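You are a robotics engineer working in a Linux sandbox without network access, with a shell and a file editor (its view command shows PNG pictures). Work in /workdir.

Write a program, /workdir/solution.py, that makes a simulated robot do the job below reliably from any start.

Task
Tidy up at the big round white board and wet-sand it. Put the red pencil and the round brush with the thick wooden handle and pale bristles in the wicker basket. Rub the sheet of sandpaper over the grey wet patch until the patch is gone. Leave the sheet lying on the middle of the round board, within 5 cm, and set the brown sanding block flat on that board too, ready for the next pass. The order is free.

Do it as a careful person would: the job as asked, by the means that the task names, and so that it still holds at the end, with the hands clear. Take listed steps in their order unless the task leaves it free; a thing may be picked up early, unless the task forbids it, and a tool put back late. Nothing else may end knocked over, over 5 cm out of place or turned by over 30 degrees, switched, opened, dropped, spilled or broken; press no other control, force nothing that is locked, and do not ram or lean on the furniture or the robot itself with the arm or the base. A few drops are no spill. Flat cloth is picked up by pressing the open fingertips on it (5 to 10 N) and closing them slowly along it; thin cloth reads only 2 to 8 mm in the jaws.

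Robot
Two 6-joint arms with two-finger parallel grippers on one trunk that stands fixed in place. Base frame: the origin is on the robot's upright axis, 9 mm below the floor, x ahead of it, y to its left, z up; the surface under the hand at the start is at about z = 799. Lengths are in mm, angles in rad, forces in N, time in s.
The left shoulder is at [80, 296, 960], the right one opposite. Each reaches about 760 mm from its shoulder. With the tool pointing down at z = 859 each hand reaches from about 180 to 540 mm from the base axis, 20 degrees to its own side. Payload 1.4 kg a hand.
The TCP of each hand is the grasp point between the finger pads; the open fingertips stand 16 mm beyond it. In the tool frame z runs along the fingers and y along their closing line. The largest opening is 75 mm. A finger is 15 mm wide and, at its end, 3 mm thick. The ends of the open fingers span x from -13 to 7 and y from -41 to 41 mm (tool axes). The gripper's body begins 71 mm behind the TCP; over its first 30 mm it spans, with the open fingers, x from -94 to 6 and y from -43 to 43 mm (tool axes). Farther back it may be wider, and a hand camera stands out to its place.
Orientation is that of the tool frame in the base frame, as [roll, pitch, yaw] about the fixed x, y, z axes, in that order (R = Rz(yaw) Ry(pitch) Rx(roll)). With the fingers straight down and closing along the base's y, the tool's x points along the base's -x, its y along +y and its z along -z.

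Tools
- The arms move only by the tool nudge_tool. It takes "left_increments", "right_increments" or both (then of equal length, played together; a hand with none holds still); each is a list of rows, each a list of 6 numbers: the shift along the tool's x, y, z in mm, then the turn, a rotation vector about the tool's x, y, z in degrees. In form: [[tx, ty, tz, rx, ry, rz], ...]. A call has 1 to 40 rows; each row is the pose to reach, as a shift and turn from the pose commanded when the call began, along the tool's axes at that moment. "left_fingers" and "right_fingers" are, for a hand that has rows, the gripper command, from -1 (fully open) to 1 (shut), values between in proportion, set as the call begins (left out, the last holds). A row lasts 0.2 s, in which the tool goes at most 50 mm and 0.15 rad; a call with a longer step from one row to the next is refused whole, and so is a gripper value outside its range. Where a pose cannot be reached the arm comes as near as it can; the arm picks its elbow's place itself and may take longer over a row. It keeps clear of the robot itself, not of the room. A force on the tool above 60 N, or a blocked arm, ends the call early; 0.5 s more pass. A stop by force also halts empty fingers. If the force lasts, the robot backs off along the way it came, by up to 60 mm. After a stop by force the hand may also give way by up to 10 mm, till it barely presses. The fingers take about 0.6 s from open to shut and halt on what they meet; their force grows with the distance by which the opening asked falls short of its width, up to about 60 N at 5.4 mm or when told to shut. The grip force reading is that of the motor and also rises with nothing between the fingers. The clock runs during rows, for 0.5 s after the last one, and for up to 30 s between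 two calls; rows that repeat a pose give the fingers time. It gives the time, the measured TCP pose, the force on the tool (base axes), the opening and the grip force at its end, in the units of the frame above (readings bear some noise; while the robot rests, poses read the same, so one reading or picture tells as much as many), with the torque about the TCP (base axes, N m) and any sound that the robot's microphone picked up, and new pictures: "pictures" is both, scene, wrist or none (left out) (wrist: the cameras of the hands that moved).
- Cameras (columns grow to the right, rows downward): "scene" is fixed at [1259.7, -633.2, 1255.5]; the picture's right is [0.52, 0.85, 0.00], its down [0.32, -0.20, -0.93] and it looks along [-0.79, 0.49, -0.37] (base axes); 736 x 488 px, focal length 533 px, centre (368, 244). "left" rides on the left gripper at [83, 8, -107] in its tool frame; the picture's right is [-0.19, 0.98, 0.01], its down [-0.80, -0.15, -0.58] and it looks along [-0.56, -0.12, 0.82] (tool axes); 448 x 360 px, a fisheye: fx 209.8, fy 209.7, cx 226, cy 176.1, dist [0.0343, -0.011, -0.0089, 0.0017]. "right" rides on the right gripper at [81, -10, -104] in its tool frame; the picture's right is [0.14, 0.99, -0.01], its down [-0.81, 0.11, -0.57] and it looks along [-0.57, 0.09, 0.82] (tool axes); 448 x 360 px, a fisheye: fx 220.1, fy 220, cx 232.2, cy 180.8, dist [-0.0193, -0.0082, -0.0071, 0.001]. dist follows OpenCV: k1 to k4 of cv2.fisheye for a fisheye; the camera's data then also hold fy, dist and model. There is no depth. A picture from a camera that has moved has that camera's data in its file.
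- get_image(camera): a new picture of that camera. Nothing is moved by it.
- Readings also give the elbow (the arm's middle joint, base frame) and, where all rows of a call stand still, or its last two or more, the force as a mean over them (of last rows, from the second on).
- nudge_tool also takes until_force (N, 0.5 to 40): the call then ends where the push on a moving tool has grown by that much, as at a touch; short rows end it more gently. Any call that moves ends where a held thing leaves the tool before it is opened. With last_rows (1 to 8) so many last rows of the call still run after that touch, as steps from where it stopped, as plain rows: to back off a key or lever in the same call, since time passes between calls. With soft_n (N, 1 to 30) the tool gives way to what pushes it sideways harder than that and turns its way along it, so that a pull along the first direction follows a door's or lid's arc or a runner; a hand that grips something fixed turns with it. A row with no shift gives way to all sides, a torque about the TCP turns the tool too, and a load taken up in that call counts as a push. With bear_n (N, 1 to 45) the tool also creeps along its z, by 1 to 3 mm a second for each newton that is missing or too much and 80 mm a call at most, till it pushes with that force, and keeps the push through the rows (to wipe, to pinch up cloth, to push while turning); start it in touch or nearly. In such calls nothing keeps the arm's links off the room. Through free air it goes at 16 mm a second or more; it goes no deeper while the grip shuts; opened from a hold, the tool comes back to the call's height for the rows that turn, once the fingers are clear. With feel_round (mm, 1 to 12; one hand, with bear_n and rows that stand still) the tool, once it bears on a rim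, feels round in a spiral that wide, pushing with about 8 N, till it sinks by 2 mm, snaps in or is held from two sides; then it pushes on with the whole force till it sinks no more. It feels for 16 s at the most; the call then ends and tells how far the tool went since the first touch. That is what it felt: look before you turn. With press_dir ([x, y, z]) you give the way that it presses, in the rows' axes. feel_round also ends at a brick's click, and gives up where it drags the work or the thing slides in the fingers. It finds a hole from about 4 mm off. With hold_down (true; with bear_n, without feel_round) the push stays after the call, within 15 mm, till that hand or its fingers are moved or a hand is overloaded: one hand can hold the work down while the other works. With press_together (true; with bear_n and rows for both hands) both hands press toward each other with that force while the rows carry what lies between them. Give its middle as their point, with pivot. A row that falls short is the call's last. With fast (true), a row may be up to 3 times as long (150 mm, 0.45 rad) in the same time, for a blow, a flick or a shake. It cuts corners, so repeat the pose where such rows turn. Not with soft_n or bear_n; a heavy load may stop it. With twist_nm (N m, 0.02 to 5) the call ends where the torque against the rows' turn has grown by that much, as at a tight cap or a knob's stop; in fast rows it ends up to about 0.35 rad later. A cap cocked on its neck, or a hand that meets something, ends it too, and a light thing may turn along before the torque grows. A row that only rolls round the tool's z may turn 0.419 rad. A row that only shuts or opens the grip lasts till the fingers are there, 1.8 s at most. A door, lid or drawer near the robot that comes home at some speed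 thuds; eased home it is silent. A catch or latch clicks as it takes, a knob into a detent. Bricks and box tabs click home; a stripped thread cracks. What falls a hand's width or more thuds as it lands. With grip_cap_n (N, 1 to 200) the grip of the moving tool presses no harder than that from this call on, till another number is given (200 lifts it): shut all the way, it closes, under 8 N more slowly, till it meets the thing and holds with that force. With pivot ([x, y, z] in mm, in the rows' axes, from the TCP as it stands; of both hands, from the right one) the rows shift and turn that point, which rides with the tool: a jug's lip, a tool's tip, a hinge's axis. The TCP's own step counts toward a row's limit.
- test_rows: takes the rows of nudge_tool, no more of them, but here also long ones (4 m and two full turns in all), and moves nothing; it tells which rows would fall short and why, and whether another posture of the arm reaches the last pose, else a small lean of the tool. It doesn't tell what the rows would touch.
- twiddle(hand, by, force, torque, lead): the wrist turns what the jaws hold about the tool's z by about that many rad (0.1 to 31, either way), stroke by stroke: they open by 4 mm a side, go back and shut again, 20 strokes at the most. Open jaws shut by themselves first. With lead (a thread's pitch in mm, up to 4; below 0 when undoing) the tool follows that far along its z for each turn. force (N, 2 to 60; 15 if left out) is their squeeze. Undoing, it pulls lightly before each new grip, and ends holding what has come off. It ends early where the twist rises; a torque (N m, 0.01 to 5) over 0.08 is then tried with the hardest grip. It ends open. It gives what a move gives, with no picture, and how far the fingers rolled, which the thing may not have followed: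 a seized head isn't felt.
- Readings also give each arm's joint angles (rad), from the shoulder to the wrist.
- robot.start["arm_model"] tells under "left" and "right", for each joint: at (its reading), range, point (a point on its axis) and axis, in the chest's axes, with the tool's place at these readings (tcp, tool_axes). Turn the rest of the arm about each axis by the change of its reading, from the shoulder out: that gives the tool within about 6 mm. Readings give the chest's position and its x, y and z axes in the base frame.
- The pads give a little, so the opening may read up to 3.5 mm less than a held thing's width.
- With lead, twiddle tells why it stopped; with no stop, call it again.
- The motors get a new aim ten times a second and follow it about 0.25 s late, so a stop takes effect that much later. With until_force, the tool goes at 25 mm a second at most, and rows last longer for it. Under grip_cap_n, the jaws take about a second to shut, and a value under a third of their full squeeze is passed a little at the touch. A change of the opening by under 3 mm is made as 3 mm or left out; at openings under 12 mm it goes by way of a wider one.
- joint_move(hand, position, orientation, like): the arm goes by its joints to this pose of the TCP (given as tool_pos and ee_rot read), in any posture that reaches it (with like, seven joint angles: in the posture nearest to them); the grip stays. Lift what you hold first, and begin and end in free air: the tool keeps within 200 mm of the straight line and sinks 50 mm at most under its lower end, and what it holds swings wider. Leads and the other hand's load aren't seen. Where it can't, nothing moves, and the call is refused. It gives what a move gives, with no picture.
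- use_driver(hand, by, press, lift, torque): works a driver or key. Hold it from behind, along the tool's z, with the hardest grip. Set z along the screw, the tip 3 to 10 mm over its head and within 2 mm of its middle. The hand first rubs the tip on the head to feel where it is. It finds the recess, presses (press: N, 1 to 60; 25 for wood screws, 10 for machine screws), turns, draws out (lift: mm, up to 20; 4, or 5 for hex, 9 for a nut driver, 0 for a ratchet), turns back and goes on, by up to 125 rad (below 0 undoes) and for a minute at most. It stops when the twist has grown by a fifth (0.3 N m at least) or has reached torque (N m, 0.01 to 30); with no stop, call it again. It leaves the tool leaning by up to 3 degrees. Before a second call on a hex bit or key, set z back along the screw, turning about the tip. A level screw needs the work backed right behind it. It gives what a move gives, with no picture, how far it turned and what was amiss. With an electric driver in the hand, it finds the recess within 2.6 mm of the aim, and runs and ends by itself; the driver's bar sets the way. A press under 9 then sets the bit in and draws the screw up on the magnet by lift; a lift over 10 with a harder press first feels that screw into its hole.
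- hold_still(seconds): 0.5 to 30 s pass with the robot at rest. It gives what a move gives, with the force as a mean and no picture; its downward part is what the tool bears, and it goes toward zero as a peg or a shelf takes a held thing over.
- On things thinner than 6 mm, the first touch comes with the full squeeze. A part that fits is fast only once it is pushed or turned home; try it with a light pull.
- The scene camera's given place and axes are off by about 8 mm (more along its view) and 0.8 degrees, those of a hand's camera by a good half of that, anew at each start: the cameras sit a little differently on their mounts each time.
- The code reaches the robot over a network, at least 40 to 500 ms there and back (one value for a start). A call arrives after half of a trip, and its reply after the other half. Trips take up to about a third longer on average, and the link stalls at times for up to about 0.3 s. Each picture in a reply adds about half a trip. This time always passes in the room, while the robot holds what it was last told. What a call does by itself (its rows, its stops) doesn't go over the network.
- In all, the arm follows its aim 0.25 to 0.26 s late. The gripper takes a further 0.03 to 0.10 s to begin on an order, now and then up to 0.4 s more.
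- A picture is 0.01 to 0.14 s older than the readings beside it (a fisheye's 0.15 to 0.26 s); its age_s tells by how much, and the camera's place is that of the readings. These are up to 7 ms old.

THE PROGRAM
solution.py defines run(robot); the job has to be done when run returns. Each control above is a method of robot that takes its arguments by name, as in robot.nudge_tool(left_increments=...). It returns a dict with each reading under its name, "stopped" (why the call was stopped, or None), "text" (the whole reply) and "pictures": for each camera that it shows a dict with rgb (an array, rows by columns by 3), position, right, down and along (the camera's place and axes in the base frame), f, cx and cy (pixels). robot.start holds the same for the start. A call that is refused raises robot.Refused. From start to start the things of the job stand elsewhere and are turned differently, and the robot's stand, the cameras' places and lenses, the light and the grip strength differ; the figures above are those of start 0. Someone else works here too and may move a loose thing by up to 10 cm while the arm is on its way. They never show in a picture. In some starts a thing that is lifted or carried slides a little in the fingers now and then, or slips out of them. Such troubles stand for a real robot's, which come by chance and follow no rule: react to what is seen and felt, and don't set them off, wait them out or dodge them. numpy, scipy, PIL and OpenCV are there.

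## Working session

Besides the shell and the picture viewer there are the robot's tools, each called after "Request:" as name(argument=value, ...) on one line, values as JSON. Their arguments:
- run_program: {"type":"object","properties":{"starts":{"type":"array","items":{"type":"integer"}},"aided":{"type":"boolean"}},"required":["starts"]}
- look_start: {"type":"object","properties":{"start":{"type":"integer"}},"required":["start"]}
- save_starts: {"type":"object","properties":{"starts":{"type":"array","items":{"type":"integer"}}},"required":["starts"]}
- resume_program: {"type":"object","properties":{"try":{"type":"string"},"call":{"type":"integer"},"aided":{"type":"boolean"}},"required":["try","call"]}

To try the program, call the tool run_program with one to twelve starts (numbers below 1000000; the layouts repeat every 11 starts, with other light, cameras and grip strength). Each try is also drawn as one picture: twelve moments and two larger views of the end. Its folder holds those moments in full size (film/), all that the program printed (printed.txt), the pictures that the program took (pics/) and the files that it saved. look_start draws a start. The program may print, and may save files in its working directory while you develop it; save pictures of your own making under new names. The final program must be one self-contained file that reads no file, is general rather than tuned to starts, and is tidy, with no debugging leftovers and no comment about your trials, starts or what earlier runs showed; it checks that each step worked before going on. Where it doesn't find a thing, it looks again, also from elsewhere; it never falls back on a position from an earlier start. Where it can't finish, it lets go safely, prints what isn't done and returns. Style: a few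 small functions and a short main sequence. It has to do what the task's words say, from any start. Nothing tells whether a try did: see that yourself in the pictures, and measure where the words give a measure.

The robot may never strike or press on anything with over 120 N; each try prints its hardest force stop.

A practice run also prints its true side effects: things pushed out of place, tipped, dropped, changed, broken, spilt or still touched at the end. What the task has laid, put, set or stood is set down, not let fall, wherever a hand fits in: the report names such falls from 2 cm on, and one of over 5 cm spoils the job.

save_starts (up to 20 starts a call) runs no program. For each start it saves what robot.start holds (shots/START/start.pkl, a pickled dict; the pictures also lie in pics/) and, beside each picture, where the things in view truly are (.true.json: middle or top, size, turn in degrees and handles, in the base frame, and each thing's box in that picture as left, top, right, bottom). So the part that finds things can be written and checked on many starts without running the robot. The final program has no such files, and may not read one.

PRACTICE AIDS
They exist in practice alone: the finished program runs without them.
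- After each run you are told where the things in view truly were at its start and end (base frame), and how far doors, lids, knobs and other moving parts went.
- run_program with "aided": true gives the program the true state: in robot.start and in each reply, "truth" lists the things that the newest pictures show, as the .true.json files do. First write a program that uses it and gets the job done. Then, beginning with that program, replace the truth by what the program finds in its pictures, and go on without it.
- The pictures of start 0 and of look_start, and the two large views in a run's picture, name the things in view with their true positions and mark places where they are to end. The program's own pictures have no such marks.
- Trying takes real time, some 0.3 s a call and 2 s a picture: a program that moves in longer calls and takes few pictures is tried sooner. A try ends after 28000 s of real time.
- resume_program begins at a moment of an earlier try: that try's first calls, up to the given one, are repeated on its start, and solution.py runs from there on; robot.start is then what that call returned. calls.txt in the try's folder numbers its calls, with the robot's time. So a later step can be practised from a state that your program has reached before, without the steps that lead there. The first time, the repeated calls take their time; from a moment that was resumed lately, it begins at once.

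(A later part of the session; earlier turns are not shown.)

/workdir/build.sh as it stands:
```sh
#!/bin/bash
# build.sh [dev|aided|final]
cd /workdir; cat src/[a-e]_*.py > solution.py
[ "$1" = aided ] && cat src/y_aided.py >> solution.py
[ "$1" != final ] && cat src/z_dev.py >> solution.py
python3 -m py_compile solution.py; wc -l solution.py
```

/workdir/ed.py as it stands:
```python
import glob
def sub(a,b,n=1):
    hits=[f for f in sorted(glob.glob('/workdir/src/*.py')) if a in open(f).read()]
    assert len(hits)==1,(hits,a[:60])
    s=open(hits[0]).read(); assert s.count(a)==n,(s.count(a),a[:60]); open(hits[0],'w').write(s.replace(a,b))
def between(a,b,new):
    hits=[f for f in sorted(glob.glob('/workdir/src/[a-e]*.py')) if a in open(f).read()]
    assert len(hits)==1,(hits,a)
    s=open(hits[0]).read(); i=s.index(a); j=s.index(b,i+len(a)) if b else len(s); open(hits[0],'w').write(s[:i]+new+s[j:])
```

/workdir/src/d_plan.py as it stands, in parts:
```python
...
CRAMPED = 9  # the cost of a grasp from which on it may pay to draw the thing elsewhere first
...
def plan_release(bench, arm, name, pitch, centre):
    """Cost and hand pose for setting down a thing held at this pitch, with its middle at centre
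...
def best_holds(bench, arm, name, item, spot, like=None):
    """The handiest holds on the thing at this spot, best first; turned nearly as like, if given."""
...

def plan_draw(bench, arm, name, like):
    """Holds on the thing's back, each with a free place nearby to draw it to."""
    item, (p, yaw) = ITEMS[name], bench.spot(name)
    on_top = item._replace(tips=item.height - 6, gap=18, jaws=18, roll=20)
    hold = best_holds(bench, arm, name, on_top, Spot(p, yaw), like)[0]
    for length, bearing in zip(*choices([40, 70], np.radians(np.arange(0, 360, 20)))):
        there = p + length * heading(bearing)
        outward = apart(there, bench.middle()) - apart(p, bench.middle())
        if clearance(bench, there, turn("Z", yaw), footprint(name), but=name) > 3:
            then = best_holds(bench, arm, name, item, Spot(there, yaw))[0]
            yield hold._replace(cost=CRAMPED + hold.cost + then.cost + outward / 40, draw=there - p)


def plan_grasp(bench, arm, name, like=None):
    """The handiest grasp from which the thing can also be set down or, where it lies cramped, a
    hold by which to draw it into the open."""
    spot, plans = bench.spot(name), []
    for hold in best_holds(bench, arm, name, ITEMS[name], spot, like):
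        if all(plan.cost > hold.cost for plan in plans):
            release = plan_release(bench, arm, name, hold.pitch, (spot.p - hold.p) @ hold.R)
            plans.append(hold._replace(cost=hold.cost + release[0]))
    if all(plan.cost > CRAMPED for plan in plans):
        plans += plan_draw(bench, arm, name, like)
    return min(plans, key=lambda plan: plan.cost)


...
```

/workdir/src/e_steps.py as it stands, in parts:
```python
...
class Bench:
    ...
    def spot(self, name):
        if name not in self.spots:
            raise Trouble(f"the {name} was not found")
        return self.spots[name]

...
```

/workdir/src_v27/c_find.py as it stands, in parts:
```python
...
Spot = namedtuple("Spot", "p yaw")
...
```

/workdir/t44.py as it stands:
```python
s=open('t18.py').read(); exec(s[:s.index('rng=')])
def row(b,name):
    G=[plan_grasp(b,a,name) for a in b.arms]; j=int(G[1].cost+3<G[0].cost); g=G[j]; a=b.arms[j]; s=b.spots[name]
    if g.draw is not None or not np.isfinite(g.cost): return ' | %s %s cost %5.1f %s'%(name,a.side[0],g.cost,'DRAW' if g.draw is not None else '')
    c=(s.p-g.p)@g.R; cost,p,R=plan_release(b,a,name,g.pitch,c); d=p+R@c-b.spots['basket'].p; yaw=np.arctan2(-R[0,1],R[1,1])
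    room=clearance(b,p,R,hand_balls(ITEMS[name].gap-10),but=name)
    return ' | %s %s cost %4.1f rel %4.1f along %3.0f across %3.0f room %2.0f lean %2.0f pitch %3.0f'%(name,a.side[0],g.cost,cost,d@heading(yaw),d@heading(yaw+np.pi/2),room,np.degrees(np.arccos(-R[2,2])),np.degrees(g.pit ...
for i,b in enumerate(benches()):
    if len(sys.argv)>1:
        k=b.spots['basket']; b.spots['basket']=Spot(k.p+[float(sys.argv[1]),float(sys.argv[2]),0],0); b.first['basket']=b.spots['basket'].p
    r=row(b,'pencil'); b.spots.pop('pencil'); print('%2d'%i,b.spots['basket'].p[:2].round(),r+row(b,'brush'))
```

View /workdir/my/a.png

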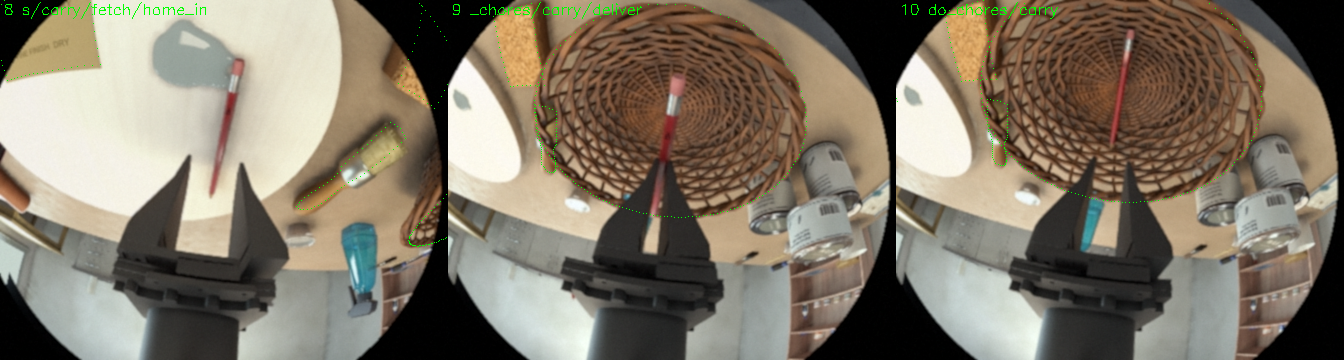

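```bash
cd /workdir && python3 - <<'E'
from ed import *
sub('''def plan_draw(bench, arm, name, like):''','''def with_release(bench, arm, name, hold, middle):
    """The hold on a thing whose middle lies there, with the cost of setting it down added."""
    release = plan_release(bench, arm, name, hold.pitch, (middle - hold.p) @ hold.R)
    return hold._replace(cost=hold.cost + release[0])


def plan_draw(bench, arm, name, like):''')
sub('''            then = best_holds(bench, arm, name, item, Spot(there, yaw))[0]
            yield hold._replace(cost=CRAMPED + hold.cost + then.cost + outward / 40, draw=there - p)
''','''            then = best_holds(bench, arm, name, item, Spot(there, yaw))[0]
            cost = with_release(bench, arm, name, then, there).cost + outward / 40
            yield hold._replace(cost=CRAMPED + hold.cost + cost, draw=there - p)
''')
sub('''            release = plan_release(bench, arm, name, hold.pitch, (spot.p - hold.p) @ hold.R)
            plans.append(hold._replace(cost=hold.cost + release[0]))
''','''            plans.append(with_release(bench, arm, name, hold, spot.p))
''')
E
python3 t18.py 9 2>&1 | awk '/unmoved/{skip=1; print; next} /^moved/{skip=0} !skip'; for d in "0 90" "70 70" "90 0"; do echo basket moved $d; python3 t44.py $d | cut -c1-200 | grep -i "DRAW\|inf\|rel [ 0-9][5-9]\.\|rel [1-9][0-9]\." ; done
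```

```text
i arm cost0 room0 cost room roll pitch draw_x draw_y d_basket d_bottle d_board x y t
pencil unmoved
moved 88 0
[]
brush unmoved
moved 88 24
[[   1.    1.  106.  -13.   49.   -4.   10.   40.   38.  -14.  155.  135.  418.  535.  121.    1.]
 [   5.    1.   30.  -14.   21.    4.    5.   10.    7.  -39.  185.  100.  432.  568.  134.    1.]
 [   6.    0.  132.  -14.   28.    5.    5.   40.   12.  -69.  153.  152.  400.  527.  103.    1.]
 [   7.    1.   14.  -10.   16.  -10.    5.   20.    0.    0.  186.  123.  404.  563.  106.    1.]
 [   8.    1.   93.  -11.   46.   -3.   10.   40.   54.  -45.  149.  132.  430.  531.  133.    1.]
 [   3.    0.   10.    9.   10.   31.    0.   20.  -54.   45.  274.  258.  256.  546. -497.    1.]
 [   1.    0.   37.   -5.   22.   20.    0.   40.    7.  -39.  171.  182.  385.  546.   72.    1.]
 [   2.    0.   13.    2.   16.    3.   40.   25.    0.    0.  337.  178.  349.  700.    4.    1.]
 [   3.    0.   16.    3.   19.    3.   40.   30.    0.    0.  340.  166.  365.  711.   17.    1.]
 [   4.    0.   13.    2.   16.    3.   40.   25.    0.    0.  339.  180.  347.  701.    2.    1.]
 [   6.    0.    8.    6.   12.    6.   35.   20.    0.    0.  317.  182.  335.  674.    1.    1.]
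 [   8.    0.   17.    2.   20.    2.   40.   35.    0.    0.  319.  136.  388.  702.   47.    1.]
 [   6.    0.   83.  -18.   25.   13.    0.   40.  -12.  -69.  174.  105.  427.  591.   26.    1.]
 [   7.    0.   99.  -15.   29.    9.   10.   40.   12.  -69.  143.  135.  419.  558.   25.    1.]
 [   8.    0.   10.    9.   13.    9.   15.   35.    0.    0.  170.  188.  345.  542.  -47.    1.]
 [   6.    1.   13.    2.   18.    0.   15.    5.    0.    0.  185.   98.  465.  569.  143.    2.]
 [   7.    1.   15.   -3.   15.   -3.   15.    0.    0.    0.  188.  111.  437.  565.  116.    2.]
 [   1.    1.   93.  -15.   24.    1.    0.  -20.   35.  -61.  138.  197.  383.  525.  137.    1.]
 [   2.    1.   74.  -16.   18.    6.    5.  -10.   54.  -45.  173.  157.  389.  569.  145.    1.]
 [   4.    1.   78.  -16.   17.    6.    5.  -10.   12.  -69.  174.  153.  392.  571.  148.    1.]
 [   5.    0.   99.  -18.   30.    6.   10.   40.  -12.  -69.  143.  176.  397.  540.  152.    1.]
 [   6.    1.   79.  -16.   22.    5.    0.  -20.  -12.  -69.  143.  193.  381.  530.  135.    1.]
 [   5.    0.    9.    8.   11.    8.   15.   30.    0.    0.  170.  170.  377.  512.    5.    1.]
 [   8.    0.   10.    9.   13.    9.   20.   35.    0.    0.  164.  158.  392.  516.   20.    1.]]
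block unmoved
moved 88 19
[[   8.    0.   85.  -13.   16.    6.   20.   10.  -12.  -69.  151.  299.  332.  410.   13.    1.]
 [   2.    0.   81.  -12.   12.   16.   15.    0.   54.  -45.  168.  300.  325.  421. -421.    1.]
 [   5.    0.   84.  -10.   15.    9.   20.   10.  -12.  -69.  154.  307.  343.  406. -406.    1.]
 [   6.    0.   13.   -1.   10.   15.    5.    0.   31.  -26.  182.  309.  328.  444.   -5.    2.]
 [   4.    0.   86.  -12.   10.   14.   20.    5.   35.  -61.  164.  351.  369.  296.  -34.    2.]
 [   3.    0.   10.    1.   10.   15.    5.   -5.  -20.  -35.  182.  333.  321.  360.  -52.    1.]
 [   7.    0.   85.  -12.   11.   16.   15.   -5.   66.  -24.  160.  303.  338.  381.  -28.    2.]
 [   4.    0.    8.    9.   11.   16.   10.   20.   12.  -69.  175.  365.  384.  329.   20.    2.]
 [   2.    0.   18.   -1.   12.   21.   10.    0.  -54.  -45.  181.  345.  304.  354.  -29.    1.]
 [   3.    0.   84.  -11.   14.    9.   20.   -5.  -35.  -61.  155.  329.  328.  356.   -2.    2.]
 [   4.    0.    9.    4.   11.   14.   15.   15.   12.  -69.  176.  413.  366.  263.   -9.    2.]
 [   5.    0.   12.    1.   12.   16.    5.    0.  -54.  -45.  184.  345.  301.  356.  -31.    1.]
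 [   7.    0.   61.  -15.   13.   15.   20.   20.   12.  -69.  159.  394.  367.  278.    3.    1.]
 [   8.    0.   87.  -14.   13.   13.   20.    0.  -35.  -61.  159.  344.  328.  341.   -8.    1.]
 [   2.    0.   28.   -3.    9.   16.   15.   10.   35.  -61.  174.  377.  383.  288. -203.    2.]
 [   4.    0.   77.  -15.   11.   13.   10.  -15.   54.  -45.  154.  278.  352.  394. -204.    1.]
 [   8.    0.   76.  -19.   10.   15.   15.    0.   54.  -45.  167.  317.  346.  358. -218.    1.]
 [   6.    0.   28.   -3.   11.   15.    5.  -15.   12.  -69.  159.  369.  384.  302.  -14.    1.]
 [   8.    0.   74.  -12.   11.   15.   15.    0.  -54.  -45.  168.  335.  340.  350.  -43.    2.]]
basket moved 0 90
 0 [385. 252.]  | pencil r cost  7.2 rel  6.2 along  -8 across -13 room  5 lean 31 pitch  10 | brush l cost  2.5 rel  0.1 along   0 across   0 room 30 lean  5 pitch   5
 2 [409. 264.]  | pencil r cost  8.4 rel  7.3 along  -3 across  15 room  3 lean 31 pitch  10 | brush l cost  5.4 rel  0.2 along   0 across   0 room 15 lean  5 pitch   5
 6 [389. 274.]  | pencil r cost  6.1 rel  5.2 along   0 across -15 room  8 lean 30 pitch   5 | brush l cost  2.9 rel  0.6 along   0 across   0 room 20 lean 15 pitch  15
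 9 [412. 306.]  | pencil r cost 17.4 rel 13.5 along   0 across   0 room  1 lean 45 pitch  35 | brush l cost  2.3 rel  0.1 along   0 across   0 room 23 lean  5 pitch   5
basket moved 70 70
 0 [455. 232.]  | pencil r cost  8.9 rel  7.8 along  -2 across  15 room  3 lean 31 pitch  10 | brush l cost 14.2 rel  0.2 along   0 across   0 room 19 lean 10 pitch  10
 2 [479. 244.]  | pencil r cost 11.0 rel  8.7 along  -9 across -12 room  4 lean 38 pitch  25 | brush l cost  6.0 rel  0.1 along   0 across   0 room 27 lean  5 pitch  -5
 6 [459. 254.]  | pencil r cost 10.4 rel  8.1 along  -9 across  12 room  4 lean 38 pitch  25 | brush l cost  3.8 rel  0.1 along   0 across   0 room 28 lean  5 pitch   5
 9 [482. 286.]  | pencil l cost  20.9 DRAW | brush l cost  2.9 rel  0.1 along   0 across   0 room 23 lean  5 pitch   5
basket moved 90 0
 0 [475. 162.]  | pencil r cost  5.5 rel  4.4 along  -6 across -29 room 11 lean 22 pitch  10 | brush l cost  60.5 DRAW
 2 [499. 174.]  | pencil r cost  7.3 rel  6.2 along  -7 across -13 room  5 lean 31 pitch  10 | brush r cost 16.6 rel  3.2 along   0 across   0 room 15 lean 35 pitch  35
 3 [437. 122.]  | pencil r cost  0.7 rel  0.7 along   0 across   0 room 19 lean 10 pitch   0 | brush r cost  13.8 DRAW
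 5 [514.  75.]  | pencil r cost  1.1 rel  1.1 along   0 across   0 room 18 lean 21 pitch   5 | brush r cost  30.1 DRAW
 6 [479. 184.]  | pencil r cost  3.4 rel  2.5 along   0 across   0 room 14 lean 30 pitch   0 | brush r cost  23.6 DRAW
 7 [424. 152.]  | pencil r cost  1.1 rel  1.1 along   0 across   0 room 18 lean 21 pitch   5 | brush r cost 18.9 rel  5.9 along -15 across   2 room 11 lean 35 pitch  35
 9 [502. 216.]  | pencil r cost 10.3 rel  7.9 along -10 across -11 room  4 lean 38 pitch  25 | brush l cost  43.4 DRAW
10 [477. 121.]  | pencil r cost  1.1 rel  1.1 along   0 across   0 room 18 lean 21 pitch   5 | brush r cost  22.1 DRAW
```

```bash
cd /workdir && bash build.sh dev
```

```text
1211 solution.py
```

Request:
run_program(starts=[140,141,142,143,144,145,146,147,148,149,150])

```text
start 140: the program ran to its end; ended at 309 s after 197 calls; force stops 0; side effects: none; picture: runs/029_start140/film.png
truly, at the start (base frame, mm): pencil middle [459.0, -381.0, 818.0], turned -23.0 degrees; wicker basket middle [378.0, -51.0, 835.0], turned 79.0 degrees; round wax brush middle [566.0, -247.0, 808.0], turned 89.0 degrees; 220-grit sandpaper middle [336.0, -577.0, 815.0], its own corners [[393.0, -647.0, 814.0], [394.0, -507.0, 814.0], [279.0, -507.0, 814.0], [278.0, -647.0, 814.0]], 100% lying open; round board middle [451.0, -551.0, 801.0], turned 86.0 degrees; sanding block middle [319.0, -255.0, 804.0], turned 172.0 degrees; dark wax jar lid middle [481.0, 320.0, 863.0], turned -93.0 degrees; top coat tin lid middle [395.0, 207.0, 889.0], turned 66.0 degrees; dark wax jar middle [481.0, 320.0, 828.0], turned -93.0 degrees; top coat tin middle [395.0, 207.0, 838.0], turned 66.0 degrees; wax tin middle [415.0, 170.0, 921.0], turned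 78.0 degrees; wax tin lid middle [415.0, 170.0, 954.0], turned 78.0 degrees; wood primer tin lid middle [473.0, 131.0, 889.0], turned 44.0 degrees; wood primer tin middle [473.0, 131.0, 838.0], turned 44.0 degrees; teal paint jar lid middle [548.0, 179.0, 845.0], turned 92.0 degrees; teal paint jar middle [548.0, 179.0, 819.0], turned 92.0 degrees
truly, at the end (base frame, mm): pencil middle [370.0, -54.0, 817.0], turned 1.0 degrees; wicker basket middle [377.0, -51.0, 835.0], turned 79.0 degrees; round wax brush middle [389.0, -47.0, 828.0], turned 140.0 degrees; 220-grit sandpaper middle [448.0, -548.0, 814.0], its own corners [[531.0, -585.0, 814.0], [468.0, -460.0, 814.0], [365.0, -512.0, 814.0], [428.0, -637.0, 814.0]], 100% lying open; round board middle [451.0, -551.0, 801.0], turned 86.0 degrees; sanding block middle [346.0, -660.0, 829.0], turned 134.0 degrees; wax tin lid middle [415.0, 170.0, 954.0], turned 78.0 degrees; dark wax jar lid middle [481.0, 320.0, 863.0], turned -93.0 degrees; top coat tin lid middle [395.0, 207.0, 889.0], turned 66.0 degrees; wax tin middle [415.0, 170.0, 921.0], turned 78.0 degrees; wood primer tin lid middle [473.0, 131.0, 889.0], turned 44.0 degrees; dark wax jar middle [481.0, 320.0, 828.0], turned -93.0 degrees; top coat tin middle [395.0, 207.0, 838.0], turned 66.0 degrees; cotton rag middle [408.0, 604.0, 790.0], its own corners [[525.0, 484.0, 790.0], [527.0, 709.0, 792.0], [306.0, 715.0, 790.0], [303.0, 490.0, 790.0]], 100% lying open; wood primer tin middle [473.0, 131.0, 838.0], turned 44.0 degrees; spray head middle [662.0, -90.0, 952.0], turned 86.0 degrees
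truly, parts that move: dryer heat switch slides from 0 (shut) to 14 (open) mm: 14 at the start, 14 to 14 on the way, 14 at the end; dryer speed switch slides from 0 (shut) to 14 (open) mm: 0 at the start, 0 to 0 on the way, 0 at the end; spray trigger turns from 0 (shut) to 18 (open) degrees: -0 at the start, -0 to -0 on the way, -0 at the end
Done: put the pencil in the basket
Done: put the round brush in the basket
Done: sand the wet patch away
Done: leave the sheet on the middle of the board
Done: set the sanding block on the board

start 141: the program ran to its end; ended at 325 s after 184 calls; force stops 0; side effects: none; picture: runs/029_start141/film.png
truly, at the start (base frame, mm): pencil middle [553.0, -103.0, 822.0], turned -176.0 degrees; wicker basket middle [414.0, 211.0, 839.0], turned 95.0 degrees; round wax brush middle [612.0, 98.0, 812.0], turned 79.0 degrees; 220-grit sandpaper middle [458.0, -290.0, 819.0], its own corners [[526.0, -350.0, 819.0], [503.0, -212.0, 819.0], [389.0, -231.0, 819.0], [413.0, -369.0, 819.0]], 100% lying open; round board middle [566.0, -245.0, 806.0], turned 96.0 degrees; sanding block middle [359.0, 1.0, 808.0], turned -160.0 degrees; wood primer tin lid middle [471.0, 431.0, 894.0], turned 54.0 degrees; wood primer tin middle [471.0, 431.0, 843.0], turned 54.0 degrees; wax tin middle [407.0, 459.0, 926.0], turned 88.0 degrees; spray bottle middle [685.0, 245.0, 870.0], turned 96.0 degrees; spray head middle [695.0, 246.0, 956.0], turned 96.0 degrees; spray trigger middle [720.0, 248.0, 937.0], turned to -0.0 degrees (shut 0.0, open 18.0); teal paint jar lid middle [531.0, 526.0, 850.0], turned 139.0 degrees; top coat tin middle [381.0, 492.0, 843.0], turned 76.0 degrees; dryer heat switch middle [501.0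, -525.0, 813.0], slid to 14.0 (shut 0.0, open 14.0); dryer speed switch middle [556.0, -545.0, 824.0], slid to 0.0 (shut 0.0, open 14.0)
truly, at the end (base frame, mm): pencil middle [388.0, 188.0, 823.0], turned -46.0 degrees; wicker basket middle [396.0, 207.0, 839.0], turned 97.0 degrees; round wax brush middle [402.0, 205.0, 832.0], turned 137.0 degrees; 220-grit sandpaper middle [562.0, -242.0, 819.0], its own corners [[651.0, -257.0, 819.0], [560.0, -151.0, 819.0], [473.0, -226.0, 819.0], [564.0, -332.0, 819.0]], 100% lying open; round board middle [566.0, -245.0, 806.0], turned 96.0 degrees; sanding block middle [568.0, -393.0, 833.0], turned -180.0 degrees; wax tin lid middle [407.0, 459.0, 958.0], turned 88.0 degrees; wax tin middle [407.0, 459.0, 926.0], turned 88.0 degrees; top coat tin lid middle [381.0, 492.0, 894.0], turned 76.0 degrees; wood primer tin lid middle [471.0, 431.0, 894.0], turned 54.0 degrees; top coat tin middle [381.0, 492.0, 843.0], turned 76.0 degrees; wood primer tin middle [471.0, 431.0, 843.0], turned 54.0 degrees; dark wax jar lid middle [432.0, 592.0, 861.0], turned -76.0 degrees; dark wax jar middle [432.0, 592.0, 829.0], turned -76.0 degrees; teal paint jar lid middle [531.0, 526.0, 850.0], turned 139.0 degrees; white paint jar lid middle [547.0, 721.0, 881.0], turned 121.0 degrees
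truly, parts that move: spray trigger turns from 0 (shut) to 18 (open) degrees: -0 at the start, -0 to -0 on the way, -0 at the end; dryer heat switch slides from 0 (shut) to 14 (open) mm: 14 at the start, 14 to 14 on the way, 14 at the end; dryer speed switch slides from 0 (shut) to 14 (open) mm: 0 at the start, 0 to 0 on the way, 0 at the end
Done: put the pencil in the basket
Done: put the round brush in the basket
Done: sand the wet patch away
Done: leave the sheet on the middle of the board
Done: set the sanding block on the board

start 142: the program ran to its end; ended at 381 s after 221 calls; force stops 0; side effects: none; picture: runs/029_start142/film.png
truly, at the start (base frame, mm): pencil middle [445.0, -217.0, 810.0], turned 4.0 degrees; wicker basket middle [382.0, 117.0, 826.0], turned 6.0 degrees; round wax brush middle [532.0, -43.0, 799.0], turned 78.0 degrees; 220-grit sandpaper middle [318.0, -390.0, 806.0], its own corners [[374.0, -462.0, 806.0], [377.0, -322.0, 806.0], [262.0, -319.0, 806.0], [259.0, -459.0, 806.0]], 100% lying open; round board middle [433.0, -367.0, 793.0], turned 84.0 degrees; sanding block middle [297.0, -97.0, 796.0], turned 168.0 degrees; wood primer tin lid middle [471.0, 315.0, 881.0], turned 42.0 degrees; wax tin middle [414.0, 354.0, 913.0], turned 76.0 degrees; wood primer tin middle [471.0, 315.0, 830.0], turned 42.0 degrees; wax tin lid middle [414.0, 354.0, 945.0], turned 76.0 degrees; top coat tin lid middle [395.0, 392.0, 881.0], turned 64.0 degrees; top coat tin middle [395.0, 392.0, 830.0], turned 64.0 degrees; teal paint jar lid middle [549.0, 364.0, 837.0], turned 61.0 degrees; teal paint jar middle [549.0, 364.0, 811.0], turned 61.0 degrees; dark wax jar lid middle [442.0, 483.0, 852.0], turned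 -109.0 degrees; dark wax jar middle [442.0, 483.0, 819.0], turned -109.0 degrees
truly, at the end (base frame, mm): pencil middle [366.0, 87.0, 809.0], turned 125.0 degrees; wicker basket middle [374.0, 108.0, 826.0], turned -4.0 degrees; round wax brush middle [362.0, 115.0, 817.0], turned 1.0 degrees; 220-grit sandpaper middle [429.0, -362.0, 806.0], its own corners [[518.0, -376.0, 806.0], [426.0, -271.0, 806.0], [339.0, -347.0, 806.0], [432.0, -452.0, 806.0]], 100% lying open; round board middle [433.0, -367.0, 793.0], turned 84.0 degrees; sanding block middle [393.0, -510.0, 821.0], turned 164.0 degrees; wax tin lid middle [414.0, 354.0, 945.0], turned 76.0 degrees; top coat tin lid middle [395.0, 392.0, 881.0], turned 64.0 degrees; wax tin middle [414.0, 354.0, 913.0], turned 76.0 degrees; top coat tin middle [395.0, 392.0, 830.0], turned 64.0 degrees; dark wax jar lid middle [442.0, 483.0, 852.0], turned -109.0 degrees; wood primer tin lid middle [471.0, 315.0, 881.0], turned 42.0 degrees; dark wax jar middle [442.0, 483.0, 819.0], turned -109.0 degrees; wood primer tin middle [471.0, 315.0, 830.0], turned 42.0 degrees; teal paint jar lid middle [549.0, 364.0, 837.0], turned 61.0 degrees; teal paint jar middle [549.0, 364.0, 811.0], turned 61.0 degrees
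truly, parts that move: dryer heat switch slides from 0 (shut) to 14 (open) mm: 14 at the start, 14 to 14 on the way, 14 at the end; dryer speed switch slides from 0 (shut) to 14 (open) mm: 0 at the start, 0 to 0 on the way, 0 at the end; spray trigger turns from 0 (shut) to 18 (open) degrees: -0 at the start, -0 to -0 on the way, -0 at the end
Looking again: the sheet was not found
Done: put the pencil in the basket
Done: put the round brush in the basket
Done: sand the wet patch away
Done: leave the sheet on the middle of the board
Done: set the sanding block on the board

start 143: the program ran to its end; ended at 352 s after 179 calls; force stops 0; side effects: none; picture: runs/029_start143/film.png
truly, at the start (base frame, mm): pencil middle [544.0, -111.0, 828.0], turned 9.0 degrees; wicker basket middle [392.0, 159.0, 845.0], turned 98.0 degrees; round wax brush middle [556.0, 47.0, 818.0], turned -92.0 degrees; 220-grit sandpaper middle [426.0, -341.0, 825.0], its own corners [[494.0, -402.0, 824.0], [472.0, -263.0, 824.0], [358.0, -281.0, 824.0], [380.0, -420.0, 824.0]], 100% lying open; round board middle [535.0, -298.0, 811.0], turned 95.0 degrees; sanding block middle [352.0, -46.0, 814.0], turned -160.0 degrees; wood primer tin lid middle [449.0, 380.0, 899.0], turned 53.0 degrees; wood primer tin middle [449.0, 380.0, 848.0], turned 53.0 degrees; wax tin middle [385.0, 408.0, 931.0], turned 87.0 degrees; wax tin lid middle [385.0, 408.0, 964.0], turned 87.0 degrees; top coat tin middle [360.0, 442.0, 848.0], turned 75.0 degrees; spray bottle middle [661.0, 190.0, 875.0], turned 95.0 degrees; teal paint jar lid middle [518.0, 478.0, 855.0], turned 108.0 degrees; spray head middle [670.0, 191.0, 962.0], turned 95.0 degrees; dryer heat switch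 middle [466.0, -576.0, 819.0], slid to 14.0 (shut 0.0, open 14.0); spray trigger middle [695.0, 193.0, 943.0], turned to -0.0 degrees (shut 0.0, open 18.0)
truly, at the end (base frame, mm): pencil middle [371.0, 146.0, 829.0], turned 135.0 degrees; wicker basket middle [383.0, 161.0, 845.0], turned 96.0 degrees; round wax brush middle [376.0, 169.0, 836.0], turned -37.0 degrees; 220-grit sandpaper middle [525.0, -294.0, 824.0], its own corners [[611.0, -324.0, 824.0], [537.0, -205.0, 824.0], [439.0, -265.0, 824.0], [513.0, -384.0, 824.0]], 100% lying open; round board middle [535.0, -298.0, 811.0], turned 95.0 degrees; sanding block middle [574.0, -443.0, 839.0], turned -166.0 degrees; wax tin lid middle [385.0, 408.0, 964.0], turned 87.0 degrees; wax tin middle [385.0, 408.0, 931.0], turned 87.0 degrees; top coat tin lid middle [360.0, 442.0, 899.0], turned 75.0 degrees; dark wax jar lid middle [351.0, 544.0, 874.0], turned -104.0 degrees; wood primer tin lid middle [449.0, 380.0, 899.0], turned 53.0 degrees; top coat tin middle [360.0, 442.0, 848.0], turned 75.0 degrees; dark wax jar middle [351.0, 544.0, 839.0], turned -104.0 degrees; wood primer tin middle [449.0, 380.0, 848.0], turned 53.0 degrees; teal paint jar lid middle [518.0, 478.0, 855.0], turned 108.0 degrees; spray head middle [670.0, 191.0, 962.0], turned 95.0 degrees
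truly, parts that move: dryer heat switch slides from 0 (shut) to 14 (open) mm: 14 at the start, 14 to 14 on the way, 14 at the end; spray trigger turns from 0 (shut) to 18 (open) degrees: -0 at the start, -0 to -0 on the way, -0 at the end; dryer speed switch slides from 0 (shut) to 14 (open) mm: 0 at the start, 0 to 0 on the way, 0 at the end
Done: put the pencil in the basket
Done: put the round brush in the basket
Done: sand the wet patch away
Done: leave the sheet on the middle of the board
Done: set the sanding block on the board

start 144: the program ran to its end; ended at 357 s after 215 calls; force stops 0; side effects: none; picture: runs/029_start144/film.png
truly, at the start (base frame, mm): pencil middle [495.0, -595.0, 822.0], turned -2.0 degrees; wicker basket middle [423.0, -253.0, 839.0], turned 89.0 degrees; round wax brush middle [523.0, -451.0, 812.0], turned 164.0 degrees; 220-grit sandpaper middle [361.0, -761.0, 819.0], its own corners [[416.0, -832.0, 819.0], [421.0, -693.0, 819.0], [306.0, -689.0, 819.0], [301.0, -829.0, 819.0]], 100% lying open; round board middle [476.0, -738.0, 806.0], turned 84.0 degrees; sanding block middle [336.0, -444.0, 808.0], turned -179.0 degrees; cotton rag middle [466.0, 418.0, 794.0], its own corners [[579.0, 295.0, 794.0], [588.0, 520.0, 796.0], [367.0, 532.0, 794.0], [358.0, 307.0, 794.0]], 100% lying open; dark wax jar lid middle [483.0, 124.0, 861.0], turned -125.0 degrees; dark wax jar middle [483.0, 124.0, 829.0], turned -125.0 degrees; white paint jar lid middle [643.0, 221.0, 881.0], turned 55.0 degrees; white paint jar middle [643.0, 221.0, 839.0], turned 55.0 degrees; top coat tin lid middle [442.0, 22.0, 893.0], turned 64.0 degrees; top coat tin middle [442.0, 22.0, 843.0], turned 64.0 degrees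; rinse pot middle [672.0, 424.0, 847.0], turned 84.0 degrees; wax tin middle [460.0, -16.0, 925.0], turned 76.0 degrees; wax tin lid middle [460.0, -16.0, 958.0], turned 76.0 degrees
truly, at the end (base frame, mm): pencil middle [418.0, -266.0, 818.0], turned 42.0 degrees; wicker basket middle [420.0, -255.0, 839.0], turned 89.0 degrees; round wax brush middle [421.0, -243.0, 832.0], turned -157.0 degrees; 220-grit sandpaper middle [461.0, -735.0, 819.0], its own corners [[528.0, -796.0, 819.0], [508.0, -658.0, 819.0], [394.0, -674.0, 819.0], [414.0, -812.0, 819.0]], 100% lying open; round board middle [476.0, -738.0, 806.0], turned 84.0 degrees; sanding block middle [516.0, -594.0, 833.0], turned 166.0 degrees; wax tin lid middle [460.0, -16.0, 958.0], turned 76.0 degrees; cotton rag middle [466.0, 418.0, 794.0], its own corners [[579.0, 295.0, 794.0], [588.0, 520.0, 796.0], [367.0, 532.0, 794.0], [358.0, 307.0, 794.0]], 100% lying open; wax tin middle [460.0, -16.0, 925.0], turned 76.0 degrees; top coat tin lid middle [442.0, 22.0, 893.0], turned 64.0 degrees; top coat tin middle [442.0, 22.0, 843.0], turned 64.0 degrees; wood primer tin lid middle [518.0, -56.0, 893.0], turned 42.0 degrees; dark wax jar lid middle [483.0, 124.0, 861.0], turned -125.0 degrees; wood primer tin middle [518.0, -56.0, 843.0], turned 42.0 degrees; dark wax jar middle [483.0, 124.0, 829.0], turned -125.0 degrees; rinse pot middle [672.0, 424.0, 847.0], turned 84.0 degrees
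truly, parts that move: spray trigger turns from 0 (shut) to 18 (open) degrees: -0 at the start, -0 to -0 on the way, -0 at the end; dryer heat switch slides from 0 (shut) to 14 (open) mm: 14 at the start, 14 to 14 on the way, 14 at the end; dryer speed switch slides from 0 (shut) to 14 (open) mm: 0 at the start, 0 to 0 on the way, 0 at the end
Looking again: the patch was not found
Looking again: the patch was not found
Looking again: the patch was not found
Looking again: the patch was not found
Done: put the pencil in the basket
Done: put the round brush in the basket
NOT done: sand the wet patch away
Done: leave the sheet on the middle of the board
Done: set the sanding block on the board

start 145: the program ran to its end; ended at 286 s after 178 calls; force stops 0; side effects: none; picture: runs/029_start145/film.png
truly, at the start (base frame, mm): pencil middle [537.0, -139.0, 824.0], turned -161.0 degrees; wicker basket middle [406.0, 170.0, 841.0], turned 103.0 degrees; round wax brush middle [604.0, 22.0, 814.0], turned 84.0 degrees; 220-grit sandpaper middle [433.0, -354.0, 821.0], its own corners [[500.0, -416.0, 820.0], [481.0, -277.0, 820.0], [367.0, -292.0, 820.0], [386.0, -431.0, 820.0]], 100% lying open; round board middle [543.0, -313.0, 807.0], turned 94.0 degrees; sanding block middle [366.0, -49.0, 810.0], turned 177.0 degrees; wood primer tin lid middle [473.0, 367.0, 895.0], turned 52.0 degrees; wood primer tin middle [473.0, 367.0, 844.0], turned 52.0 degrees; wax tin middle [410.0, 397.0, 927.0], turned 86.0 degrees; wax tin lid middle [410.0, 397.0, 960.0], turned 86.0 degrees; top coat tin lid middle [386.0, 431.0, 895.0], turned 74.0 degrees; top coat tin middle [386.0, 431.0, 844.0], turned 74.0 degrees; teal paint jar lid middle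 [540.0, 461.0, 851.0], turned 130.0 degrees; teal paint jar middle [540.0, 461.0, 825.0], turned 130.0 degrees; spray bottle middle [681.0, 173.0, 871.0], turned 94.0 degrees; dryer heat switch middle [468.0, -589.0, 815.0], slid to 14.0 (shut 0.0, open 14.0)
truly, at the end (base frame, mm): pencil middle [378.0, 159.0, 825.0], turned -56.0 degrees; wicker basket middle [390.0, 168.0, 841.0], turned 109.0 degrees; round wax brush middle [389.0, 159.0, 838.0], turned 60.0 degrees; 220-grit sandpaper middle [538.0, -309.0, 820.0], its own corners [[628.0, -321.0, 820.0], [532.0, -218.0, 820.0], [448.0, -297.0, 820.0], [543.0, -399.0, 820.0]], 100% lying open; round board middle [543.0, -313.0, 807.0], turned 94.0 degrees; sanding block middle [470.0, -445.0, 835.0], turned 150.0 degrees; wax tin lid middle [410.0, 397.0, 960.0], turned 86.0 degrees; wax tin middle [410.0, 397.0, 927.0], turned 86.0 degrees; top coat tin lid middle [386.0, 431.0, 895.0], turned 74.0 degrees; top coat tin middle [386.0, 431.0, 844.0], turned 74.0 degrees; wood primer tin lid middle [473.0, 367.0, 895.0], turned 52.0 degrees; dark wax jar lid middle [471.0, 534.0, 863.0], turned -96.0 degrees; wood primer tin middle [473.0, 367.0, 844.0], turned 52.0 degrees; dark wax jar middle [471.0, 534.0, 831.0], turned -96.0 degrees; teal paint jar lid middle [540.0, 461.0, 851.0], turned 130.0 degrees; teal paint jar middle [540.0, 461.0, 825.0], turned 130.0 degrees
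truly, parts that move: dryer heat switch slides from 0 (shut) to 14 (open) mm: 14 at the start, 14 to 14 on the way, 14 at the end; spray trigger turns from 0 (shut) to 18 (open) degrees: -0 at the start, -0 to -0 on the way, -0 at the end; dryer speed switch slides from 0 (shut) to 14 (open) mm: 0 at the start, 0 to 0 on the way, 0 at the end
Done: put the pencil in the basket
Done: put the round brush in the basket
Done: sand the wet patch away
Done: leave the sheet on the middle of the board
Done: set the sanding block on the board

start 146: the program ran to its end; ended at 296 s after 177 calls; force stops 0; side effects: none; picture: runs/029_start146/film.png
truly, at the start (base frame, mm): pencil middle [463.0, -210.0, 822.0], turned -11.0 degrees; wicker basket middle [349.0, 119.0, 838.0], turned 80.0 degrees; round wax brush middle [545.0, -28.0, 811.0], turned -89.0 degrees; 220-grit sandpaper middle [341.0, -403.0, 818.0], its own corners [[402.0, -470.0, 818.0], [394.0, -330.0, 818.0], [279.0, -337.0, 818.0], [287.0, -477.0, 818.0]], 100% lying open; round board middle [453.0, -370.0, 805.0], turned 89.0 degrees; sanding block middle [269.0, -95.0, 808.0], turned -1.0 degrees; wood primer tin lid middle [433.0, 313.0, 893.0], turned 47.0 degrees; teal paint jar lid middle [500.0, 370.0, 849.0], turned 84.0 degrees; wood primer tin middle [433.0, 313.0, 842.0], turned 47.0 degrees; teal paint jar middle [500.0, 370.0, 823.0], turned 84.0 degrees; wax tin middle [372.0, 347.0, 925.0], turned 81.0 degrees; wax tin lid middle [372.0, 347.0, 958.0], turned 81.0 degrees; top coat tin middle [350.0, 383.0, 842.0], turned 69.0 degrees; dark wax jar lid middle [428.0, 496.0, 861.0], turned -97.0 degrees; dark wax jar middle [428.0, 496.0, 829.0], turned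 -97.0 degrees; spray bottle middle [626.0, 104.0, 869.0], turned 89.0 degrees
truly, at the end (base frame, mm): pencil middle [348.0, 125.0, 821.0], turned -45.0 degrees; wicker basket middle [349.0, 122.0, 838.0], turned 82.0 degrees; round wax brush middle [347.0, 123.0, 835.0], turned -122.0 degrees; 220-grit sandpaper middle [445.0, -364.0, 818.0], its own corners [[532.0, -390.0, 818.0], [452.0, -274.0, 818.0], [358.0, -339.0, 818.0], [437.0, -455.0, 818.0]], 100% lying open; round board middle [453.0, -370.0, 805.0], turned 89.0 degrees; sanding block middle [451.0, -522.0, 833.0], turned -1.0 degrees; wax tin lid middle [372.0, 347.0, 958.0], turned 81.0 degrees; top coat tin lid middle [350.0, 383.0, 893.0], turned 69.0 degrees; wax tin middle [372.0, 347.0, 925.0], turned 81.0 degrees; top coat tin middle [350.0, 383.0, 842.0], turned 69.0 degrees; wood primer tin lid middle [433.0, 313.0, 893.0], turned 47.0 degrees; dark wax jar lid middle [428.0, 496.0, 861.0], turned -97.0 degrees; dark wax jar middle [428.0, 496.0, 829.0], turned -97.0 degrees; wood primer tin middle [433.0, 313.0, 842.0], turned 47.0 degrees; teal paint jar lid middle [500.0, 370.0, 849.0], turned 84.0 degrees; teal paint jar middle [500.0, 370.0, 823.0], turned 84.0 degrees
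truly, parts that move: spray trigger turns from 0 (shut) to 18 (open) degrees: -0 at the start, -0 to -0 on the way, -0 at the end; dryer heat switch slides from 0 (shut) to 14 (open) mm: 14 at the start, 14 to 14 on the way, 14 at the end; dryer speed switch slides from 0 (shut) to 14 (open) mm: 0 at the start, 0 to 0 on the way, 0 at the end
Done: put the pencil in the basket
Done: put the round brush in the basket
Done: sand the wet patch away
Done: leave the sheet on the middle of the board
Done: set the sanding block on the board

start 147: the program ran to its end; ended at 353 s after 213 calls; force stops 0; side effects: none; picture: runs/029_start147/film.png
truly, at the start (base frame, mm): pencil middle [511.0, -191.0, 823.0], turned 156.0 degrees; wicker basket middle [367.0, 125.0, 840.0], turned 87.0 degrees; round wax brush middle [565.0, -26.0, 813.0], turned 79.0 degrees; 220-grit sandpaper middle [363.0, -387.0, 820.0], its own corners [[424.0, -454.0, 819.0], [417.0, -314.0, 819.0], [302.0, -320.0, 819.0], [309.0, -459.0, 819.0]], 100% lying open; round board middle [476.0, -355.0, 806.0], turned 89.0 degrees; sanding block middle [323.0, -84.0, 809.0], turned 175.0 degrees; wax tin middle [404.0, 363.0, 926.0], turned 81.0 degrees; wax tin lid middle [403.0, 363.0, 959.0], turned 81.0 degrees; top coat tin lid middle [382.0, 400.0, 894.0], turned 69.0 degrees; top coat tin middle [382.0, 400.0, 843.0], turned 69.0 degrees; wood primer tin lid middle [464.0, 328.0, 894.0], turned 47.0 degrees; wood primer tin middle [464.0, 328.0, 843.0], turned 47.0 degrees; teal paint jar lid middle [559.0, 418.0, 850.0], turned 71.0 degrees; dark wax jar lid middle [480.0, 505.0, 861.0], turned -162.0 degrees; teal paint jar middle [559.0, 418.0, 824.0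], turned 71.0 degrees; dark wax jar middle [480.0, 505.0, 830.0], turned -162.0 degrees
truly, at the end (base frame, mm): pencil middle [381.0, 148.0, 822.0], turned -24.0 degrees; wicker basket middle [361.0, 135.0, 840.0], turned 88.0 degrees; round wax brush middle [353.0, 143.0, 829.0], turned -41.0 degrees; 220-grit sandpaper middle [461.0, -347.0, 819.0], its own corners [[549.0, -370.0, 819.0], [467.0, -257.0, 819.0], [374.0, -324.0, 819.0], [456.0, -437.0, 819.0]], 100% lying open; round board middle [476.0, -355.0, 806.0], turned 89.0 degrees; sanding block middle [474.0, -504.0, 834.0], turned -180.0 degrees; wax tin lid middle [403.0, 363.0, 959.0], turned 81.0 degrees; wax tin middle [404.0, 363.0, 926.0], turned 81.0 degrees; top coat tin lid middle [382.0, 400.0, 894.0], turned 69.0 degrees; top coat tin middle [382.0, 400.0, 843.0], turned 69.0 degrees; wood primer tin lid middle [464.0, 328.0, 894.0], turned 47.0 degrees; dark wax jar lid middle [480.0, 505.0, 861.0], turned -162.0 degrees; wood primer tin middle [464.0, 328.0, 843.0], turned 47.0 degrees; dark wax jar middle [480.0, 505.0, 830.0], turned -162.0 degrees; teal paint jar lid middle [559.0, 418.0, 850.0], turned 71.0 degrees; teal paint jar middle [559.0, 418.0, 824.0], turned 71.0 degrees
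truly, parts that move: dryer heat switch slides from 0 (shut) to 14 (open) mm: 14 at the start, 14 to 14 on the way, 14 at the end; dryer speed switch slides from 0 (shut) to 14 (open) mm: 0 at the start, 0 to 0 on the way, 0 at the end; spray trigger turns from 0 (shut) to 18 (open) degrees: -0 at the start, -0 to -0 on the way, -0 at the end
Looking again: stopped in row 1 (right hand): the held thing left the tool; the commanded pose is now the measured one
Done: put the pencil in the basket
Done: put the round brush in the basket
Done: sand the wet patch away
Done: leave the sheet on the middle of the board
Done: set the sanding block on the board

start 148: the program ran to its end; ended at 304 s after 176 calls; force stops 0; side effects: none; picture: runs/029_start148/film.png
truly, at the start (base frame, mm): pencil middle [522.0, -239.0, 828.0], turned -146.0 degrees; wicker basket middle [427.0, 73.0, 845.0], turned 96.0 degrees; round wax brush middle [609.0, -40.0, 818.0], turned 79.0 degrees; 220-grit sandpaper middle [381.0, -415.0, 825.0], its own corners [[439.0, -484.0, 825.0], [439.0, -344.0, 825.0], [324.0, -345.0, 825.0], [324.0, -485.0, 825.0]], 100% lying open; round board middle [496.0, -388.0, 812.0], turned 86.0 degrees; sanding block middle [350.0, -110.0, 814.0], turned 166.0 degrees; top coat tin middle [435.0, 370.0, 849.0], turned 66.0 degrees; wax tin middle [455.0, 333.0, 931.0], turned 78.0 degrees; wax tin lid middle [455.0, 333.0, 964.0], turned 78.0 degrees; wood primer tin lid middle [514.0, 295.0, 899.0], turned 44.0 degrees; wood primer tin middle [514.0, 295.0, 849.0], turned 44.0 degrees; dark wax jar lid middle [495.0, 476.0, 864.0], turned -91.0 degrees; dark wax jar middle [495.0, 476.0, 834.0], turned -91.0 degrees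; teal paint jar lid middle [602.0, 407.0, 856.0], turned 103.0 degrees; teal paint jar middle [602.0, 407.0, 830.0], turned 103.0 degrees; dryer heat switch middle [385.0, -653.0, 819.0], slid to 14.0 (shut 0.0, open 14.0)
truly, at the end (base frame, mm): pencil middle [421.0, 77.0, 824.0], turned -59.0 degrees; wicker basket middle [430.0, 72.0, 845.0], turned 93.0 degrees; round wax brush middle [444.0, 60.0, 838.0], turned 93.0 degrees; 220-grit sandpaper middle [478.0, -388.0, 825.0], its own corners [[557.0, -432.0, 825.0], [506.0, -302.0, 825.0], [399.0, -343.0, 825.0], [450.0, -474.0, 825.0]], 100% lying open; round board middle [496.0, -388.0, 812.0], turned 86.0 degrees; sanding block middle [573.0, -257.0, 839.0], turned 149.0 degrees; wax tin lid middle [455.0, 333.0, 964.0], turned 78.0 degrees; top coat tin lid middle [435.0, 370.0, 899.0], turned 66.0 degrees; wax tin middle [455.0, 333.0, 931.0], turned 78.0 degrees; top coat tin middle [435.0, 370.0, 849.0], turned 66.0 degrees; dark wax jar lid middle [495.0, 476.0, 864.0], turned -91.0 degrees; wood primer tin lid middle [514.0, 295.0, 899.0], turned 44.0 degrees; dark wax jar middle [495.0, 476.0, 834.0], turned -91.0 degrees; wood primer tin middle [514.0, 295.0, 849.0], turned 44.0 degrees; teal paint jar lid middle [602.0, 407.0, 856.0], turned 103.0 degrees; teal paint jar middle [602.0, 407.0, 830.0], turned 103.0 degrees
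truly, parts that move: dryer heat switch slides from 0 (shut) to 14 (open) mm: 14 at the start, 14 to 14 on the way, 14 at the end; dryer speed switch slides from 0 (shut) to 14 (open) mm: 0 at the start, 0 to 0 on the way, 0 at the end; spray trigger turns from 0 (shut) to 18 (open) degrees: -0 at the start, -0 to -0 on the way, -0 at the end
Done: put the pencil in the basket
Done: put the round brush in the basket
Done: sand the wet patch away
Done: leave the sheet on the middle of the board
Done: set the sanding block on the board

start 149: the program ran to its end; ended at 292 s after 179 calls; force stops 0; side effects: none; picture: runs/029_start149/film.png
truly, at the start (base frame, mm): pencil middle [514.0, -154.0, 819.0], turned 26.0 degrees; wicker basket middle [392.0, 181.0, 835.0], turned 89.0 degrees; round wax brush middle [581.0, 44.0, 808.0], turned 103.0 degrees; 220-grit sandpaper middle [402.0, -355.0, 815.0], its own corners [[465.0, -420.0, 815.0], [453.0, -280.0, 815.0], [338.0, -290.0, 815.0], [350.0, -429.0, 815.0]], 100% lying open; round board middle [513.0, -319.0, 802.0], turned 91.0 degrees; sanding block middle [305.0, -33.0, 805.0], turned 21.0 degrees; wood primer tin lid middle [478.0, 363.0, 890.0], turned 49.0 degrees; wood primer tin middle [478.0, 363.0, 839.0], turned 49.0 degrees; wax tin middle [416.0, 396.0, 922.0], turned 83.0 degrees; wax tin lid middle [416.0, 396.0, 954.0], turned 83.0 degrees; top coat tin lid middle [394.0, 432.0, 890.0], turned 71.0 degrees; top coat tin middle [394.0, 432.0, 839.0], turned 71.0 degrees; spray bottle middle [675.0, 158.0, 866.0], turned 91.0 degrees; dark wax jar lid middle [431.0, 525.0, 862.0], turned -136.0 degrees; dryer heat switch middle [424.0, -592.0, 809.0], slid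 to 14.0 (shut 0.0, open 14.0); spray head middle [684.0, 158.0, 953.0], turned 91.0 degrees
truly, at the end (base frame, mm): pencil middle [409.0, 203.0, 822.0], turned 119.0 degrees; wicker basket middle [392.0, 181.0, 835.0], turned 88.0 degrees; round wax brush middle [405.0, 177.0, 826.0], turned 135.0 degrees; 220-grit sandpaper middle [504.0, -314.0, 815.0], its own corners [[594.0, -326.0, 815.0], [499.0, -224.0, 815.0], [415.0, -302.0, 815.0], [510.0, -405.0, 815.0]], 100% lying open; round board middle [513.0, -320.0, 802.0], turned 91.0 degrees; sanding block middle [552.0, -459.0, 830.0], turned 14.0 degrees; wax tin lid middle [416.0, 396.0, 954.0], turned 83.0 degrees; wax tin middle [416.0, 396.0, 922.0], turned 83.0 degrees; top coat tin lid middle [394.0, 432.0, 890.0], turned 71.0 degrees; top coat tin middle [394.0, 432.0, 839.0], turned 71.0 degrees; dark wax jar lid middle [431.0, 525.0, 862.0], turned -136.0 degrees; wood primer tin lid middle [478.0, 363.0, 890.0], turned 49.0 degrees; dark wax jar middle [431.0, 525.0, 828.0], turned -136.0 degrees; wood primer tin middle [478.0, 363.0, 839.0], turned 49.0 degrees; teal paint jar lid middle [549.0, 498.0, 846.0], turned 140.0 degrees; teal paint jar middle [549.0, 498.0, 820.0], turned 140.0 degrees
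truly, parts that move: dryer heat switch slides from 0 (shut) to 14 (open) mm: 14 at the start, 14 to 14 on the way, 14 at the end; spray trigger turns from 0 (shut) to 18 (open) degrees: -0 at the start, -0 to -0 on the way, -0 at the end; dryer speed switch slides from 0 (shut) to 14 (open) mm: 0 at the start, 0 to 0 on the way, 0 at the end
Done: put the pencil in the basket
Done: put the round brush in the basket
Done: sand the wet patch away
Done: leave the sheet on the middle of the board
Done: set the sanding block on the board

start 150: the program ran to its end; ended at 371 s after 178 calls; force stops 0; side effects: none; picture: runs/029_start150/film.png
truly, at the start (base frame, mm): pencil middle [504.0, -128.0, 825.0], turned 24.0 degrees; wicker basket middle [348.0, 150.0, 842.0], turned -12.0 degrees; round wax brush middle [572.0, 26.0, 815.0], turned -97.0 degrees; 220-grit sandpaper middle [387.0, -343.0, 822.0], its own corners [[452.0, -407.0, 822.0], [437.0, -268.0, 822.0], [323.0, -280.0, 822.0], [337.0, -419.0, 822.0]], 100% lying open; round board middle [499.0, -306.0, 809.0], turned 92.0 degrees; sanding block middle [329.0, -52.0, 812.0], turned -173.0 degrees; wood primer tin lid middle [450.0, 376.0, 897.0], turned 50.0 degrees; wood primer tin middle [450.0, 376.0, 846.0], turned 50.0 degrees; wax tin middle [388.0, 408.0, 929.0], turned 84.0 degrees; spray bottle middle [651.0, 175.0, 873.0], turned 92.0 degrees; teal paint jar lid middle [530.0, 509.0, 853.0], turned 81.0 degrees; spray head middle [660.0, 175.0, 960.0], turned 92.0 degrees; teal paint jar middle [530.0, 509.0, 827.0], turned 81.0 degrees; spray trigger middle [686.0, 176.0, 940.0], turned to -0.0 degrees (shut 0.0, open 18.0); dryer heat switch middle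 [415.0, -580.0, 816.0], slid to 14.0 (shut 0.0, open 14.0); dryer speed switch middle [468.0, -604.0, 827.0], slid to 0.0 (shut 0.0, open 14.0)
truly, at the end (base frame, mm): pencil middle [347.0, 166.0, 822.0], turned -28.0 degrees; wicker basket middle [351.0, 149.0, 842.0], turned -10.0 degrees; round wax brush middle [357.0, 149.0, 835.0], turned -176.0 degrees; 220-grit sandpaper middle [482.0, -305.0, 822.0], its own corners [[569.0, -331.0, 822.0], [491.0, -215.0, 822.0], [396.0, -278.0, 822.0], [474.0, -395.0, 822.0]], 100% lying open; round board middle [499.0, -306.0, 809.0], turned 92.0 degrees; sanding block middle [535.0, -449.0, 837.0], turned -166.0 degrees; wax tin lid middle [388.0, 408.0, 961.0], turned 84.0 degrees; wax tin middle [388.0, 408.0, 929.0], turned 84.0 degrees; top coat tin lid middle [365.0, 443.0, 897.0], turned 72.0 degrees; dark wax jar lid middle [354.0, 536.0, 864.0], turned -126.0 degrees; wood primer tin lid middle [450.0, 376.0, 897.0], turned 50.0 degrees; top coat tin middle [365.0, 443.0, 846.0], turned 72.0 degrees; dark wax jar middle [354.0, 536.0, 832.0], turned -126.0 degrees; wood primer tin middle [450.0, 376.0, 846.0], turned 50.0 degrees; teal paint jar lid middle [530.0, 509.0, 853.0], turned 81.0 degrees; white paint jar lid middle [514.0, 740.0, 884.0], turned 151.0 degrees
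truly, parts that move: spray trigger turns from 0 (shut) to 18 (open) degrees: -0 at the start, -0 to -0 on the way, -0 at the end; dryer heat switch slides from 0 (shut) to 14 (open) mm: 14 at the start, 14 to 14 on the way, 14 at the end; dryer speed switch slides from 0 (shut) to 14 (open) mm: 0 at the start, 0 to 0 on the way, 0 at the end
Done: put the pencil in the basket
Done: put the round brush in the basket
Done: sand the wet patch away
Done: leave the sheet on the middle of the board
Done: set the sanding block on the board
```

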